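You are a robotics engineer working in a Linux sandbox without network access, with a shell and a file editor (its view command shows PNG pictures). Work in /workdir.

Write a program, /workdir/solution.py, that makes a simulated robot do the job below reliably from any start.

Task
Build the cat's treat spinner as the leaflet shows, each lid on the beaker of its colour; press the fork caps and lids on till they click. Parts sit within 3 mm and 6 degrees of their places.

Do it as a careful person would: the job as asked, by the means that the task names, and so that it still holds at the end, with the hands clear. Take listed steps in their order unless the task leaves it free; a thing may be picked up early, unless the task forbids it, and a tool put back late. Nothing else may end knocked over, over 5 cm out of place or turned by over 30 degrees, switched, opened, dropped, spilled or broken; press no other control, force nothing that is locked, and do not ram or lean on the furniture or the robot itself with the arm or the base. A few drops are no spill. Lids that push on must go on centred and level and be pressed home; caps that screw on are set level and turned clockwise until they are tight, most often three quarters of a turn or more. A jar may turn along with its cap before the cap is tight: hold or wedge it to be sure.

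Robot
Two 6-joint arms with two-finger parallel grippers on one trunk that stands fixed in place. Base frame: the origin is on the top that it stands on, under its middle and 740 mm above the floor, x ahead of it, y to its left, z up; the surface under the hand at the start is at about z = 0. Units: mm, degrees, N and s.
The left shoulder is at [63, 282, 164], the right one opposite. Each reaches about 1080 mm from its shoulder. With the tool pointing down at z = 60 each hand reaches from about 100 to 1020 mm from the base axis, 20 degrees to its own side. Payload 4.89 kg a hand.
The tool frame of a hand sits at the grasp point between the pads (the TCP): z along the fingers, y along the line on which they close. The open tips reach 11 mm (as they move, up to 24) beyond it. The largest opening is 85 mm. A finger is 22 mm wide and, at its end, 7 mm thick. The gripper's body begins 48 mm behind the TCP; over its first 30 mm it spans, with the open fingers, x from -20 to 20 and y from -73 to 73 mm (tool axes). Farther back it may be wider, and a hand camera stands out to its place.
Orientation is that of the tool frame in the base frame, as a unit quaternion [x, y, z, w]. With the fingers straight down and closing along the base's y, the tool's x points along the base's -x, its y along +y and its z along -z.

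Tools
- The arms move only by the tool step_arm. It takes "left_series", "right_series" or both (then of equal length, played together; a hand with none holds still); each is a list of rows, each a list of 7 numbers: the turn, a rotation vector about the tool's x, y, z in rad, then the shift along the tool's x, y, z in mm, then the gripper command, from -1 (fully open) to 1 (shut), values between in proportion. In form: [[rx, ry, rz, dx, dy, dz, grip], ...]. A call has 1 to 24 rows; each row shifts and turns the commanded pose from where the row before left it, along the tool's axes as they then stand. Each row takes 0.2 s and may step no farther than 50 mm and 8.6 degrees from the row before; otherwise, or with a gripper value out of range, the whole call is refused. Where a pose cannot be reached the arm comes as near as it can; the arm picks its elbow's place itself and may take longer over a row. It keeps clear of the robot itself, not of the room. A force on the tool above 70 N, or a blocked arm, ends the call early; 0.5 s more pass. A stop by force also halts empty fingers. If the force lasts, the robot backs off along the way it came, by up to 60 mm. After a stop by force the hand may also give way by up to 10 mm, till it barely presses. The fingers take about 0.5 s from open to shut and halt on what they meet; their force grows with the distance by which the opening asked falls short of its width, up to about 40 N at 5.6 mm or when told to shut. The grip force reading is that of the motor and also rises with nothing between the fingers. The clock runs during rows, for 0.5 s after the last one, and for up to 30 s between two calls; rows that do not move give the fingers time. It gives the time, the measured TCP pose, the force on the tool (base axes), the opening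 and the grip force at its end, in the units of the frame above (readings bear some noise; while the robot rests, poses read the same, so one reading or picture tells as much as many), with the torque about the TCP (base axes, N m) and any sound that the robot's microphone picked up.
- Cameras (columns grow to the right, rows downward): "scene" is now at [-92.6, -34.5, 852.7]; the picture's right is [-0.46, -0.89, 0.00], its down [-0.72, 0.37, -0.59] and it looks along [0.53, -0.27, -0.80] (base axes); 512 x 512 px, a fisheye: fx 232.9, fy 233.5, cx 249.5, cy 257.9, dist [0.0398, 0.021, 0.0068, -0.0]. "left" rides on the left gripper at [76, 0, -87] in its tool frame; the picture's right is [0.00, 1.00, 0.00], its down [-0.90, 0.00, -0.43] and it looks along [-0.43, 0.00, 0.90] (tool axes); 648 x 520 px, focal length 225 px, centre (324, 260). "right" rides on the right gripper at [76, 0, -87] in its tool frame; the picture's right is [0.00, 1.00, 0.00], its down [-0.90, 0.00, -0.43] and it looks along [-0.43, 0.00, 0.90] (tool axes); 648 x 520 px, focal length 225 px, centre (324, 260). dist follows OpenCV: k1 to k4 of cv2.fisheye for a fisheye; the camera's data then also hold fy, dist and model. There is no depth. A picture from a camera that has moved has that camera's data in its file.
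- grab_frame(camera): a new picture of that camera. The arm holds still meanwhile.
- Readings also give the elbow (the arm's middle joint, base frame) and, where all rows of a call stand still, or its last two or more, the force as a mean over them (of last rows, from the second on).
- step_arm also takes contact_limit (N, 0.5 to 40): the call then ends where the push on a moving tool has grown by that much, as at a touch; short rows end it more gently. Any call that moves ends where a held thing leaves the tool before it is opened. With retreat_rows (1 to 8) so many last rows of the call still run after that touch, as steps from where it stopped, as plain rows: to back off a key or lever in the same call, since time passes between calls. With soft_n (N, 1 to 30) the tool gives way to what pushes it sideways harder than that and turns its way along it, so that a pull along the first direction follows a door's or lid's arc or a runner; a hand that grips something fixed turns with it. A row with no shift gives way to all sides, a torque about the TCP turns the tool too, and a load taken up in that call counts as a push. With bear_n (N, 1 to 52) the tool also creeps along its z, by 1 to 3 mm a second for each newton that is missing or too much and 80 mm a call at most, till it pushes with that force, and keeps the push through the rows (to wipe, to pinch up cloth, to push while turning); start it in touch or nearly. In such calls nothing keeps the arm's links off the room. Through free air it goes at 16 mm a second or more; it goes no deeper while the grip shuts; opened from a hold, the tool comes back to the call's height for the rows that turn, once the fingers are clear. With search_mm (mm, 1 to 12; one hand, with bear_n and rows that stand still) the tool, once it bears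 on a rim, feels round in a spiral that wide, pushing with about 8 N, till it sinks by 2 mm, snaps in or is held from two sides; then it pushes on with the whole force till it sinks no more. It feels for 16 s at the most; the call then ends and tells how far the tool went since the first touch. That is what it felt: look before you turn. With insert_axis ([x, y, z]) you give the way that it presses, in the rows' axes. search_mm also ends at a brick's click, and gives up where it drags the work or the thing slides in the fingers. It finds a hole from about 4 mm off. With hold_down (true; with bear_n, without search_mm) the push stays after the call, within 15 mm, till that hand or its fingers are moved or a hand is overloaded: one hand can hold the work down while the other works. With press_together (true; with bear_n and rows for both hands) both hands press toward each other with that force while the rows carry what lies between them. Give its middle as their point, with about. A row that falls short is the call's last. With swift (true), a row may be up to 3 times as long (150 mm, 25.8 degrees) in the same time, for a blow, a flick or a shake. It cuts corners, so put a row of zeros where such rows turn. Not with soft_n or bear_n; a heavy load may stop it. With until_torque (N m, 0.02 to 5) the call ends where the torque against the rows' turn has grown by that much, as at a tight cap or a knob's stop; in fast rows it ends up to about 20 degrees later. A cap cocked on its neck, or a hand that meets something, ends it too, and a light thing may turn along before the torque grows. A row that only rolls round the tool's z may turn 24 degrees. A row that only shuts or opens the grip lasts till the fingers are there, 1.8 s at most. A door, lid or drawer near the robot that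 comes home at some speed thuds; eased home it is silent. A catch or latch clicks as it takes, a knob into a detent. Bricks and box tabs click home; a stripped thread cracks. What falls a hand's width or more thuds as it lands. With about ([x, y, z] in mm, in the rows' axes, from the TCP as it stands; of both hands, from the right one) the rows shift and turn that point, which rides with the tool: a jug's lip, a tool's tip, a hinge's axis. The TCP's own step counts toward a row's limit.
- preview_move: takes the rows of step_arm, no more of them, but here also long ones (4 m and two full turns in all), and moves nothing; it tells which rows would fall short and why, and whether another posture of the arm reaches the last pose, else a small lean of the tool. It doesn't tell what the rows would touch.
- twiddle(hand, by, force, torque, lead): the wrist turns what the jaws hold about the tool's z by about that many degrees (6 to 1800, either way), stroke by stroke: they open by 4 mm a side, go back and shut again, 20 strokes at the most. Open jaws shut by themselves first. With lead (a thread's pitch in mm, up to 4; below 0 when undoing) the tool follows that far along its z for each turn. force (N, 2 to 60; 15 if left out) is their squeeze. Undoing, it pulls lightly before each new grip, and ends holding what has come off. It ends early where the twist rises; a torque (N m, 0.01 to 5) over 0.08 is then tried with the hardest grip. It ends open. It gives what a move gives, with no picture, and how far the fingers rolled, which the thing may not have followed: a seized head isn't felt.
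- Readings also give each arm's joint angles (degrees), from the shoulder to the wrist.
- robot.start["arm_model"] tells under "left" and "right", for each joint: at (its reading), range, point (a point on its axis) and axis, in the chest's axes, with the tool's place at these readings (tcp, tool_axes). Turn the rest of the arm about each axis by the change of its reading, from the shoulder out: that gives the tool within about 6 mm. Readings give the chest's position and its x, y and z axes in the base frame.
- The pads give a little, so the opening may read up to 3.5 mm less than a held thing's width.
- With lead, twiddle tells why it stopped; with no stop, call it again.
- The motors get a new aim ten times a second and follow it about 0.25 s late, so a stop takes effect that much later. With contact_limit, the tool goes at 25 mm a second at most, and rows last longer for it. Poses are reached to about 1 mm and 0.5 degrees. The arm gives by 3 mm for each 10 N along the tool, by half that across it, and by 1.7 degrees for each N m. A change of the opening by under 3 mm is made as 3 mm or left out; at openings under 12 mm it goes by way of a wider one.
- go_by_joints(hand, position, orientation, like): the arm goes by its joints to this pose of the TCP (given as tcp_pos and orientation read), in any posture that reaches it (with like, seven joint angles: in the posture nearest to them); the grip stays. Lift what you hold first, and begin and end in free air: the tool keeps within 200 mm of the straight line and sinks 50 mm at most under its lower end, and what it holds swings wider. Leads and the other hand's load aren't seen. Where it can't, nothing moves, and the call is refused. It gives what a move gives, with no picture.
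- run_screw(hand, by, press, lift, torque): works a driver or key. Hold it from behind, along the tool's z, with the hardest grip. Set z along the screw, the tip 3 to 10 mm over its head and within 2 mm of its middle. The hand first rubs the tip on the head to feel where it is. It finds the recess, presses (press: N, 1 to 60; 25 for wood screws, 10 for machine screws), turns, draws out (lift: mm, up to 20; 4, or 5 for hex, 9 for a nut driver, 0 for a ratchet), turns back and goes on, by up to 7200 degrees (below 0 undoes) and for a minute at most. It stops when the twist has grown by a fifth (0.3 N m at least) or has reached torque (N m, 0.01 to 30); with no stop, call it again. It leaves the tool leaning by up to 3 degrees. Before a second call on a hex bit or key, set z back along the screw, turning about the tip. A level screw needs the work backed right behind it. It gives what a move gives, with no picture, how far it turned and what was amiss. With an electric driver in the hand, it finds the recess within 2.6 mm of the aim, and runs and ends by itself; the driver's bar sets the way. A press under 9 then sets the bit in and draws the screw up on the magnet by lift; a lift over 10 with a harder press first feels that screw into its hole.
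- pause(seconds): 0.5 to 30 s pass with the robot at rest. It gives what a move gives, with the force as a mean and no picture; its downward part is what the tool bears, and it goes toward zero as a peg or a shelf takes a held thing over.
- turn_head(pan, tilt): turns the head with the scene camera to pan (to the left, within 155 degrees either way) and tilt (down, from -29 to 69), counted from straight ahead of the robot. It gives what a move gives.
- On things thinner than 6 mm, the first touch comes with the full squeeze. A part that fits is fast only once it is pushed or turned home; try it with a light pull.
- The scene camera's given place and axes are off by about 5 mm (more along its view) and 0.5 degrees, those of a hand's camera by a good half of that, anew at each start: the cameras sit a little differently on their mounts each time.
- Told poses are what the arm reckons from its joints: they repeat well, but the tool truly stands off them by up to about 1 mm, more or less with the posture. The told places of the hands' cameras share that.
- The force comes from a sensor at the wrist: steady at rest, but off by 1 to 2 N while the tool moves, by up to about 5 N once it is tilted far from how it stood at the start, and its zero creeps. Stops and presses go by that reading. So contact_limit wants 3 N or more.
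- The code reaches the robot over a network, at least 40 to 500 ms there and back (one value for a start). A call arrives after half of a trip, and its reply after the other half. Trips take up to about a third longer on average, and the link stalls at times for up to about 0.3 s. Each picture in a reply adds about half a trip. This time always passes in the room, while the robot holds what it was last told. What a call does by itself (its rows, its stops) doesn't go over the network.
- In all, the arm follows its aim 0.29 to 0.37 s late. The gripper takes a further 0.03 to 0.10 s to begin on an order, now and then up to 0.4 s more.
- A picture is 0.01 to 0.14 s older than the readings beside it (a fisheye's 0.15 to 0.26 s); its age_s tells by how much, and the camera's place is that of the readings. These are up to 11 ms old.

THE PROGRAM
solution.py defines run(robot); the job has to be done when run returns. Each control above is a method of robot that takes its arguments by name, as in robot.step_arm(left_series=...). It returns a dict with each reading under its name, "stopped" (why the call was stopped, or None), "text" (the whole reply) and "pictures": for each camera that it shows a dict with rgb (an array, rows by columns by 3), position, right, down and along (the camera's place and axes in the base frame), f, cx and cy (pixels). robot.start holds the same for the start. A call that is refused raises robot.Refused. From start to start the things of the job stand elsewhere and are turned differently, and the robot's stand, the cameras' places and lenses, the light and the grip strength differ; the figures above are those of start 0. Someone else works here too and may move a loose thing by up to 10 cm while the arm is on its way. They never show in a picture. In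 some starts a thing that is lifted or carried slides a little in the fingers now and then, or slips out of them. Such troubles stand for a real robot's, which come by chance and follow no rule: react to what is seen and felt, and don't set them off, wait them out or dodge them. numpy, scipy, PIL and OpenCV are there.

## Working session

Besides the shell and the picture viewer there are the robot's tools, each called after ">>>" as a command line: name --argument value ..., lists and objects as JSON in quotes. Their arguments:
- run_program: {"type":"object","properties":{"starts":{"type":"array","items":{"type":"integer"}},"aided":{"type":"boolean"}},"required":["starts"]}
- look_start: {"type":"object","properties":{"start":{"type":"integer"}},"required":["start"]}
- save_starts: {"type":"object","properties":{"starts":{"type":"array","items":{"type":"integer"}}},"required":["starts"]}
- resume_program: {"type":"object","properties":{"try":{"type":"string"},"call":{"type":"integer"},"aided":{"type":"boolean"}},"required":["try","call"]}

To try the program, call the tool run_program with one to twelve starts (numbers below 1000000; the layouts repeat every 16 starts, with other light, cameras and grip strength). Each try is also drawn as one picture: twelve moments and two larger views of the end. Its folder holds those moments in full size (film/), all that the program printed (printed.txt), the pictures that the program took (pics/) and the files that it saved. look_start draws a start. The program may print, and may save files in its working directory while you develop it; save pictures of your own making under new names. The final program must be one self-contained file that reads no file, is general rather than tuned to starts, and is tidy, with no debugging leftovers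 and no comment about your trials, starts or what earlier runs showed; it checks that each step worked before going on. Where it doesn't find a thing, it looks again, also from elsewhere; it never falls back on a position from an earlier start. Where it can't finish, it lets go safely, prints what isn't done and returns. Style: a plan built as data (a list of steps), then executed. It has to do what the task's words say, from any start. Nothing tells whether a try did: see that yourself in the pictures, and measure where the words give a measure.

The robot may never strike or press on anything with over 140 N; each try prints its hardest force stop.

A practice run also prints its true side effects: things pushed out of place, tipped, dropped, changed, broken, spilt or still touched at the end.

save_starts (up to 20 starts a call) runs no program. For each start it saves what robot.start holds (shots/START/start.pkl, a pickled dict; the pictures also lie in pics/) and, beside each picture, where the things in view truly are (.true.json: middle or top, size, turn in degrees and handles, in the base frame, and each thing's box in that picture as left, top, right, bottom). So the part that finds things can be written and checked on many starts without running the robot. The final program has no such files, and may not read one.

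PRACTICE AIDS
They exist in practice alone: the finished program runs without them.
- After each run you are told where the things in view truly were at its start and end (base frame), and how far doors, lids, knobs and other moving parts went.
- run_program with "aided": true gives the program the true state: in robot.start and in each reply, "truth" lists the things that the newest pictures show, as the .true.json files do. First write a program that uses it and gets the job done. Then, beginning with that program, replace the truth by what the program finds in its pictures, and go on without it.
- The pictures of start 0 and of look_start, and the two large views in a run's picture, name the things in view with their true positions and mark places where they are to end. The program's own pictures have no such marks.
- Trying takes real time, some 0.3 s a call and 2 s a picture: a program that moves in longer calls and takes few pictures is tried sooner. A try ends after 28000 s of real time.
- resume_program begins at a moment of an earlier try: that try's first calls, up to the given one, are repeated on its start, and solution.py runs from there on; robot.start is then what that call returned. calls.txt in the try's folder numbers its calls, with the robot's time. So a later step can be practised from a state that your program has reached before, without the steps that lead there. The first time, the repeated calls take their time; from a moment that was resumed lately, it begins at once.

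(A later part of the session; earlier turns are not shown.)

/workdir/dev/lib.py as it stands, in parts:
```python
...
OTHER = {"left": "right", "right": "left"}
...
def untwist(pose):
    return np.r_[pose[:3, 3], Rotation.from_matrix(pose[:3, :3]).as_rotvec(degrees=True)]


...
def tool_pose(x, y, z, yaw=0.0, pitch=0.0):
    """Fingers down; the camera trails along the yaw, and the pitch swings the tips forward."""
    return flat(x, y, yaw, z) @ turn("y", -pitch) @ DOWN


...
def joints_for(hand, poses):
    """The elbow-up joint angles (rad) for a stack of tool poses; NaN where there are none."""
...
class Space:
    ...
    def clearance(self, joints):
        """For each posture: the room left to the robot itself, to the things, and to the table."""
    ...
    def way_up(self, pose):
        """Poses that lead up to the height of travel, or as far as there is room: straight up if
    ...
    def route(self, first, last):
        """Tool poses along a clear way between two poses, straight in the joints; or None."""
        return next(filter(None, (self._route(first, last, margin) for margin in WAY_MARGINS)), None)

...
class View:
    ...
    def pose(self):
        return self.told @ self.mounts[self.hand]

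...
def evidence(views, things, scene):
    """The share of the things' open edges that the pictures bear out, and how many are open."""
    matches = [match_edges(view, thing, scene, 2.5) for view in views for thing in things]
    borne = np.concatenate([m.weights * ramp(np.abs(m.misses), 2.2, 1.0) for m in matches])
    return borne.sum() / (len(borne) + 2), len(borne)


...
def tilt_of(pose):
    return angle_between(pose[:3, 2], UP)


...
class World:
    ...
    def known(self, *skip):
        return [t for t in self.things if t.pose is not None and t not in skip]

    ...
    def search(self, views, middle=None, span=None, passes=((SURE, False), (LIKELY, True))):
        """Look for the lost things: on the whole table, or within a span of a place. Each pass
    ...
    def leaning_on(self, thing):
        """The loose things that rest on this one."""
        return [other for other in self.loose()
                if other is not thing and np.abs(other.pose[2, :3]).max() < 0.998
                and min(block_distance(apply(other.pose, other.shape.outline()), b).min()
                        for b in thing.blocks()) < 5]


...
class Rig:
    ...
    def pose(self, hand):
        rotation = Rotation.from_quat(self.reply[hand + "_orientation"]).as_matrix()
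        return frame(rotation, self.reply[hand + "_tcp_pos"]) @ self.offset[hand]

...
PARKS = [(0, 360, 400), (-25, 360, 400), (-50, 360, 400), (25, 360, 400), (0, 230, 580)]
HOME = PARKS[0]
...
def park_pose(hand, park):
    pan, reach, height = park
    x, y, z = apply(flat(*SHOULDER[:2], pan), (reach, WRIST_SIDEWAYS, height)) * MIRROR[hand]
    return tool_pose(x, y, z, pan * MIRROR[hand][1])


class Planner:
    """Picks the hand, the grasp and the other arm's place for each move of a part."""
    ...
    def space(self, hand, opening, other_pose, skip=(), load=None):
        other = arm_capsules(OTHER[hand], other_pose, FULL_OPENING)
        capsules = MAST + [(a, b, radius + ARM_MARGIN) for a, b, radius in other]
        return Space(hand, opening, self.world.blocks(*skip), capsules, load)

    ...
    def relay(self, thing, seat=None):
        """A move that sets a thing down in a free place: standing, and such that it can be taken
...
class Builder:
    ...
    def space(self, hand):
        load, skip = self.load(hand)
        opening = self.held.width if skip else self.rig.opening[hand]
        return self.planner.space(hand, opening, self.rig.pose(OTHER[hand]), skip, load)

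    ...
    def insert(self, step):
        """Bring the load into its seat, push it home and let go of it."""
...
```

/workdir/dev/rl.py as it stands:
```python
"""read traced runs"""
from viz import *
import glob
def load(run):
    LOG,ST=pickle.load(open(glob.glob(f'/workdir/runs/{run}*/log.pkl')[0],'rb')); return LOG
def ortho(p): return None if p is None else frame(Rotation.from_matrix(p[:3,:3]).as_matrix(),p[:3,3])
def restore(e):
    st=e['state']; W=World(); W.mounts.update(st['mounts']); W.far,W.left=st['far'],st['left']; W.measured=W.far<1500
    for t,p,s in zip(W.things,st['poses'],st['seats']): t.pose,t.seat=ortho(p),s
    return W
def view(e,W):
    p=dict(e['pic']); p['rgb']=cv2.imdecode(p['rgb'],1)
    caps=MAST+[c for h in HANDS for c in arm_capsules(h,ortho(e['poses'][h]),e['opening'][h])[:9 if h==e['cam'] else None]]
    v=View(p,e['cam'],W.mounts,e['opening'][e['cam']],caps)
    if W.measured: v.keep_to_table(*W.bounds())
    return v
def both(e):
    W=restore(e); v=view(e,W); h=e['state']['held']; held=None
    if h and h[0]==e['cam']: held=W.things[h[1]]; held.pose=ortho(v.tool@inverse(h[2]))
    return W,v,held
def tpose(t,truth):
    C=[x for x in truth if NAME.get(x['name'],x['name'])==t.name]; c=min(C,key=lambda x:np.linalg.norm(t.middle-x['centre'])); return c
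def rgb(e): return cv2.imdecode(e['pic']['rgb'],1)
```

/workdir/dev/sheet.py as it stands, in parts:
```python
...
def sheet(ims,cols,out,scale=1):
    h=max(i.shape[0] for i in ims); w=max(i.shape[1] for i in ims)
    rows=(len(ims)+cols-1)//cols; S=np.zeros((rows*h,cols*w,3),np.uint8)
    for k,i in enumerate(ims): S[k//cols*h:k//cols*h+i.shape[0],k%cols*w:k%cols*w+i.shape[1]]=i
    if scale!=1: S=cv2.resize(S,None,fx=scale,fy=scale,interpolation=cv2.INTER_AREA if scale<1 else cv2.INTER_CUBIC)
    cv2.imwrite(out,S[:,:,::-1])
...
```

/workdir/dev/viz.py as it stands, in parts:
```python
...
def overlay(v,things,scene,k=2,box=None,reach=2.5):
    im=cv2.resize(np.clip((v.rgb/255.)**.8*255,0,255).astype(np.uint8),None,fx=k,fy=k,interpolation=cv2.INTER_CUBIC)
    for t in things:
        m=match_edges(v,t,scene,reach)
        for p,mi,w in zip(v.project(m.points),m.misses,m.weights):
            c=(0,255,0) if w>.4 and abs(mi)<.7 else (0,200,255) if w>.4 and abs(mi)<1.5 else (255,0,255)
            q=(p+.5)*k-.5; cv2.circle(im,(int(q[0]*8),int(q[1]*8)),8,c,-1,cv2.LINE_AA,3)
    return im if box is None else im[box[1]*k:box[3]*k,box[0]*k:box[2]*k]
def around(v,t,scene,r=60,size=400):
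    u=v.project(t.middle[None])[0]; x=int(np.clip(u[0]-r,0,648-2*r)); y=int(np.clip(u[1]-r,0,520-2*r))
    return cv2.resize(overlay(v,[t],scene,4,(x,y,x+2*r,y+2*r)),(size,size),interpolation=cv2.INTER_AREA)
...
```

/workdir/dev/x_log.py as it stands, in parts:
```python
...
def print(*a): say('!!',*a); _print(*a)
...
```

View /workdir/runs/020_start15/film.png

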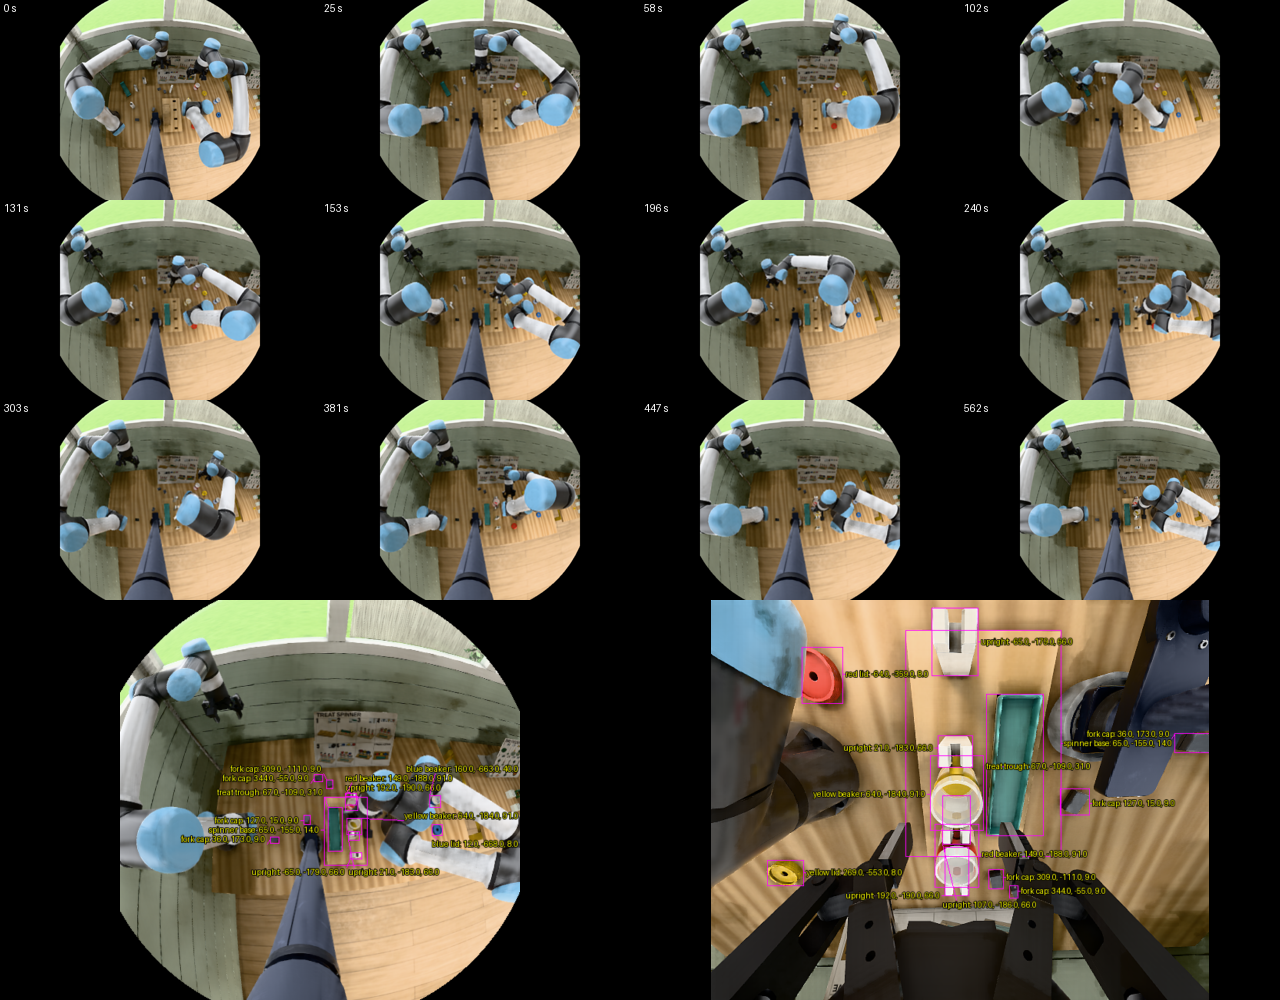

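```bash
cd /workdir; cat > dev/t_route.py <<'E'
from rl import *
def case(run,idx,hand,goal,other=None):
    L=load(run); e=L[idx]; W=restore(e); P=Planner(W)
    for t in W.things:
        if e['state']['held'] and t is W.things[e['state']['held'][1]]: pass
    o=ortho(e['poses'][OTHER[hand]]) if other is None else park_pose(OTHER[hand],other)
    S=P.space(hand,e['opening'][hand],o); first=ortho(e['poses'][hand])
    if goal is None: goal=park_pose(hand,HOME)
    up,down=S.way_up(first),S.way_up(goal)
    J=joints_for(hand,[first,up[-1],down[-1],goal]); print(run,len(up),len(down)); print(np.degrees(J).round()); print(np.array(S.clearance(J)).round(1))
    t0=time.time(); r=S.route(up[-1],down[-1]); print('route',r and len(r),'%.1fs'%(time.time()-t0))
    return S,r
if __name__=='__main__':
    case('020_start15',85,'right',None)
    L=load('020_start0'); i=max(k for k,e in enumerate(L) if e['name']=='after' and e['state']['seats'][5] is None and e['state']['seats'][4] is None or e['state']['held'] and e['state']['held'][1]==4)
    for park in PARKS[1:]:
      for yaw in (0,90):
        case('020_start0',i,'left',tool_pose(218,-389,153,yaw),park)
E
python3 dev/t_route.py 2>&1 | head -50;  grep -v "^    \." runs/020_start0/trace.txt | cut -c1-200 | awk '/STEP yellow lid/{p=1} p' | head -40
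```

```text
020_start15 1 1
[[ 53. -45. 140.  95.  90.  56.]
 [ 53. -45. 140.  95.  90.  56.]
 [  0. -17.  97.  79.  90.   0.]
 [  0. -17.  97.  79.  90.   0.]]
[[ 58.5  58.5  94.   94. ]
 [ 41.9  41.9   1.3   1.3]
 [104.  104.  104.  104. ]]
route None 1.9s
020_start0 1 3
[[-25. -17.  97.  79.  90.  -0.]
 [-25. -17.  97.  79.  90.  -0.]
 [ 70.  49.  44.  93.  90.  70.]
 [ 70.  50.  47.  96.  90.  70.]]
[[ 94.   94.   -0.9 -20.1]
 [182.4 182.4 144.3 121.6]
 [104.  104.  104.  104. ]]
route None 0.0s
020_start0 1 3
[[-25. -17.  97.  79.  90.  -0.]
 [-25. -17.  97.  79.  90.  -0.]
 [ 70.  49.  44.  93.  90. 160.]
 [ 70.  50.  47.  96.  90. 160.]]
[[ 94.   94.  -18.  -25.7]
 [182.4 182.4 144.4 121.6]
 [104.  104.  104.  104. ]]
route None 0.0s
020_start0 1 3
[[-25. -17.  97.  79.  90.  -0.]
 [-25. -17.  97.  79.  90.  -0.]
 [ 70.  49.  44.  93.  90.  70.]
 [ 70.  50.  47.  96.  90.  70.]]
[[ 94.   94.  -63.9 -69. ]
 [182.4 182.4 144.3 121.6]
 [104.  104.  104.  104. ]]
route None 0.0s
020_start0 1 3
[[-25. -17.  97.  79.  90.  -0.]
 [-25. -17.  97.  79.  90.  -0.]
 [ 70.  49.  44.  93.  90. 160.]
 [ 70.  50.  47.  96.  90. 160.]]
[[ 94.   94.  -63.9 -69. ]
 [182.4 182.4 144.4 121.6]
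 [104.  104.  104.  104. ]]
route None 0.0s
020_start0 1 3
[[-25. -17.  97.  79.  90.  -0.]
 [-25. -17.  97.  79.  90.  -0.]
 [ 70.  49.  44.  93.  90.  70.]
 [ 70.  50.  47.  96.  90.  70.]]
STEP yellow lid call 343 pic 92 t=656
 take yellow lid [148.5, -287.5, 8.0] right cost 2.8 tilt 30/29 park (-25, 360, 400) 
!! yellow lid: things are not as they were round the yellow lid
 examine [148.6, -287.9, 8.0] pic 94 call 350
 take yellow lid [148.1, -287.5, 8.0] right cost 2.5 tilt 30/29 park (-25, 360, 400) 
!! yellow lid: things are not as they were round the yellow lid
 examine [148.5, -287.7, 8.0] pic 100 call 366
 take yellow lid [148.0, -287.6, 8.0] right cost 2.5 tilt 30/29 park (-25, 360, 400) 
   ref  106 [-0.6, -0.4, 0.2, -0.0, 0.0, -0.0] ev 0.42/23 ([-1.0, 0.3, -0.0], 0, 0.1, 0)
   took: moved [1.1, -0.7] w 56.8
   load 107 [-0.0, -0.0, 1.1, -0.0, 0.0, -0.0] ev 0.72/22 ([-0.0, 0.8, 0.8], 0, 0.2, 0)
   aim base [-0.1, -0.4, 0.3, -0.0, 0.0, -0.0] ev 0.74/307 host [0.0, 0.0] ([0.1, -0.2, -0.8], 0.2, 0.1, 0)
   load 108 [-0.0, -0.0, 0.5, -0.0, 0.0, -0.0] ev 0.69/22 ([-0.2, 0.5, 1.6], 0, 0.2, 0)
   aim base [0.4, -0.1, 0.2, -0.0, 0.1, 0.1] ev 0.73/304 host [0.0, 0.0] ([-0.0, -0.6, -0.5], 0.2, 0.1, 0)
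   lower 6 -> [-0.4, -0.0, 6.9] clicks 0
   lower 24 -> [-0.5, 1.2, 6.5] clicks 0
    * 397 [('bear_n', 24), ('search_mm', 4)] stopped in row 3 (right hand): it sank and bears again, or is held from two sides; the commanded pose is now the measured one snap F [-1.0, -1.7, 3.0] w 56
   released ([-0.9, 0.1, 1.1], 0, 0.7, 0)
STEP blue lid call 401 pic 110 t=779
 take blue lid [217.9, -389.5, 8.0] left cost 1.2 tilt 0/0 park (0, 360, 400) 
!! blue lid: the left arm has no way to [ 218. -389.  153.]
 take blue lid [217.9, -389.5, 8.0] left cost 0.5 tilt 0/0 park (0, 360, 400) 
!! blue lid: the left arm has no way to [ 218. -389.  153.]
 take blue lid [217.9, -389.5, 8.0] left cost 0.5 tilt 0/0 park (0, 360, 400) 
!! blue lid: the left arm has no way to [ 218. -389.  153.]
 take blue lid [217.9, -389.5, 8.0] left cost 0.6 tilt 0/0 park (0, 360, 400) 
!! blue lid: the left arm has no way to [ 218. -389.  153.]
 take blue lid [217.9, -389.5, 8.0] left cost 0.6 tilt 0/0 park (0, 360, 400) 
!! blue lid: the left arm has no way to [ 218. -389.  153.]
 take blue lid [217.9, -389.5, 8.0] left cost 2.2 tilt 14/14 park (-25, 360, 400) 
!! blue lid: the left arm has no way to [ 253. -386.  151.]
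 take blue lid [217.9, -389.5, 8.0] left cost 2.1 tilt 14/14 park (0, 230, 580) 
   ref  112 [0.1, -0.8, 0.2, -0.0, -0.0, -0.0] ev 0.82/23 ([-0.0, 0.1, -0.0], 0, 0.2, 0)
   took: moved [1.2, -0.5] w 56.8
   load 113 [0.0, -0.0, -0.0, -0.0, -0.0, -0.0] ev 0.91/25 ([0.9, -0.1, -0.3], 0, 0.2, 0)
   aim base [-0.6, 0.5, -0.2, 0.0, 0.0, 0.2] ev 0.73/257 host [0.2, 0.1] ([0.5, 0.0, -0.7], 0.4, 0.1, 0)
   load 114 [-0.0, 0.0, 0.2, -0.0, -0.0, -0.0] ev 0.85/18 ([1.0, -0.3, -0.3], 0, 0.2, 0)
   aim base [0.0, 0.2, 0.5, 0.1, 0.1, -0.1] ev 0.69/171 host [0.2, -0.1] ([0.6, -0.0, -0.2], 0.3, 0.2, 0)
   lower 6 -> [0.1, -0.5, 1.1] clicks 0
    * 424 [('contact_limit', 24)] None snap F [-0.9, 1.0, 19.9] w 56.4 
```

```bash
cd /workdir; cat > /tmp/t.py <<'E'
import sys; sys.path.insert(0,'/workdir/dev')
from rl import *
L=load('020_start1'); e=L[-1]; W=restore(e); V=[view(x,W) for x in L[22:]]
print([x['cam'] for x in L[22:]],{h:untwist(m) for h,m in W.mounts.items()})
W.search(V,np.array([147.3,186.7,15]),220)
for t in W.things:
    if t.kind in('upright','trough'): print(t.name,None if t.pose is None else (t.middle,tilt_of(t.pose),t.pose[:3,2],t.pose[:3,0],evidence(V,[t],W.known())))
tr=W.things[2]; print([t.middle for t in W.leaning_on(tr)])
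pickle.dump(([t.pose for t in W.things],W.far,W.left),open('/tmp/w1.pkl','wb'))
U=[t for t in W.things if t.kind=='upright' and t.pose is not None and tilt_of(t.pose)>5]
sheet([around(v,U[0],W.known(),100,400)*0+cv2.resize(overlay(v,U,W.known(),2)[:840],(518,336))[:336,:400].mean()*0 if 0 else cv2.resize(overlay(v,U,W.known(),2)[:840],(648,420)) for v in V],2,'view/s.png')
P=Planner(W)
for u in U: t0=time.time(); m=P.relay(u); print(u.middle,m and (m.hand,m.cost,m.goal[:3,3]),time.time()-t0)
E
python3 /tmp/t.py
```

```text
['right', 'right', 'right', 'right', 'right', 'right', 'right', 'right', 'right', 'right', 'right', 'right', 'right', 'right', 'right', 'right', 'right', 'right', 'right', 'right', 'right', 'right', 'right', 'right', 'right', 'right', 'right', 'right', 'right', 'right', 'right', 'right', 'right', 'right', 'right', 'right', 'right', 'right', 'right', 'right', 'right', 'right', 'right', 'right', 'right', 'right', 'right', 'right', 'right', 'right', 'right', 'right', 'right', 'right', 'right', 'right', 'right', 'right', 'right', 'right', 'right', 'right', 'right', 'right'] {'left': array([ 1.97,  0.44, -6.2 ,  0.26,  0.29,  0.09]), 'right': array([ 2.16, -0.18,  0.76, -0.1 ,  0.31,  0.14])}
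trough (array([  66.78, -109.9 ,   31.62]), np.float64(0.073570946845943), array([ 0., -0.,  1.]), array([-1.  ,  0.04,  0.  ]), (np.float64(0.8123784384346585), 2712))
upright (array([ -65.52, -180.22,   66.24]), np.float64(0.073570946845943), array([ 0., -0.,  1.]), array([-1.  ,  0.04,  0.  ]), (np.float64(0.6374752038364162), 944))
upright (array([ 192.53, -191.48,   65.93]), np.float64(0.073570946845943), array([ 0., -0.,  1.]), array([-1.  ,  0.04,  0.  ]), (np.float64(0.617737386364373), 1009))
upright (array([ 106.51, -187.73,   66.03]), np.float64(0.073570946845943), array([ 0., -0.,  1.]), array([-1.  ,  0.04,  0.  ]), (np.float64(0.49809806836915727), 523))
upright (array([  20.59, -184.2 ,   66.14]), np.float64(0.07357095976577353), array([ 0., -0.,  1.]), array([-1.  ,  0.04,  0.  ]), (np.float64(0.6150314527430562), 1128))
[]
```

View /workdir/view/s.png

```text
read_image /workdir/view/s.png failed: ret.returncode=1, ret.stderr=b'convert: the picture is 1296x13440 pixels; each side may be at most 4096\n'
```

```bash
cd /workdir && wc -l dev/src/* && ls . dev tries 2>/dev/null
```

```text
   21 dev/src/00_head.py
   87 dev/src/10_geometry.py
  226 dev/src/20_arm.py
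  191 dev/src/30_shapes.py
  119 dev/src/40_view.py
  140 dev/src/42_fit.py
   51 dev/src/44_find.py
  216 dev/src/46_world.py
   75 dev/src/50_rig.py
  222 dev/src/60_planner.py
  395 dev/src/70_builder.py
   28 dev/src/80_plan.py
 1771 total
.:
dev
pics
runs
shots
solution.py
start0
view

dev:
ba0.py
base0.py
bound.pkl
build.py
cls.py
colstat.py
ed.py
fitcol.py
fitcol2.py
lib.py
rl.py
sheet.py
src
t_close.py
t_dbg.py
t_find.py
t_fit.py
t_guess.py
t_plan.py
t_probe2.py
t_route.py
t_shape.py
t_slide.py
t_tab.py
t_trough.py
t_wall.py
t_world.py
util.py
viz.py
world0.pkl
world1.pkl
world13.pkl
world15.pkl
world2.pkl
world3.pkl
world4.pkl
world5.pkl
world6.pkl
world7.pkl
world8.pkl
world9.pkl
x_log.py
x_m1.py
x_m2.py
x_m3.py
x_mech.py
x_probe2.py
x_survey.py
```

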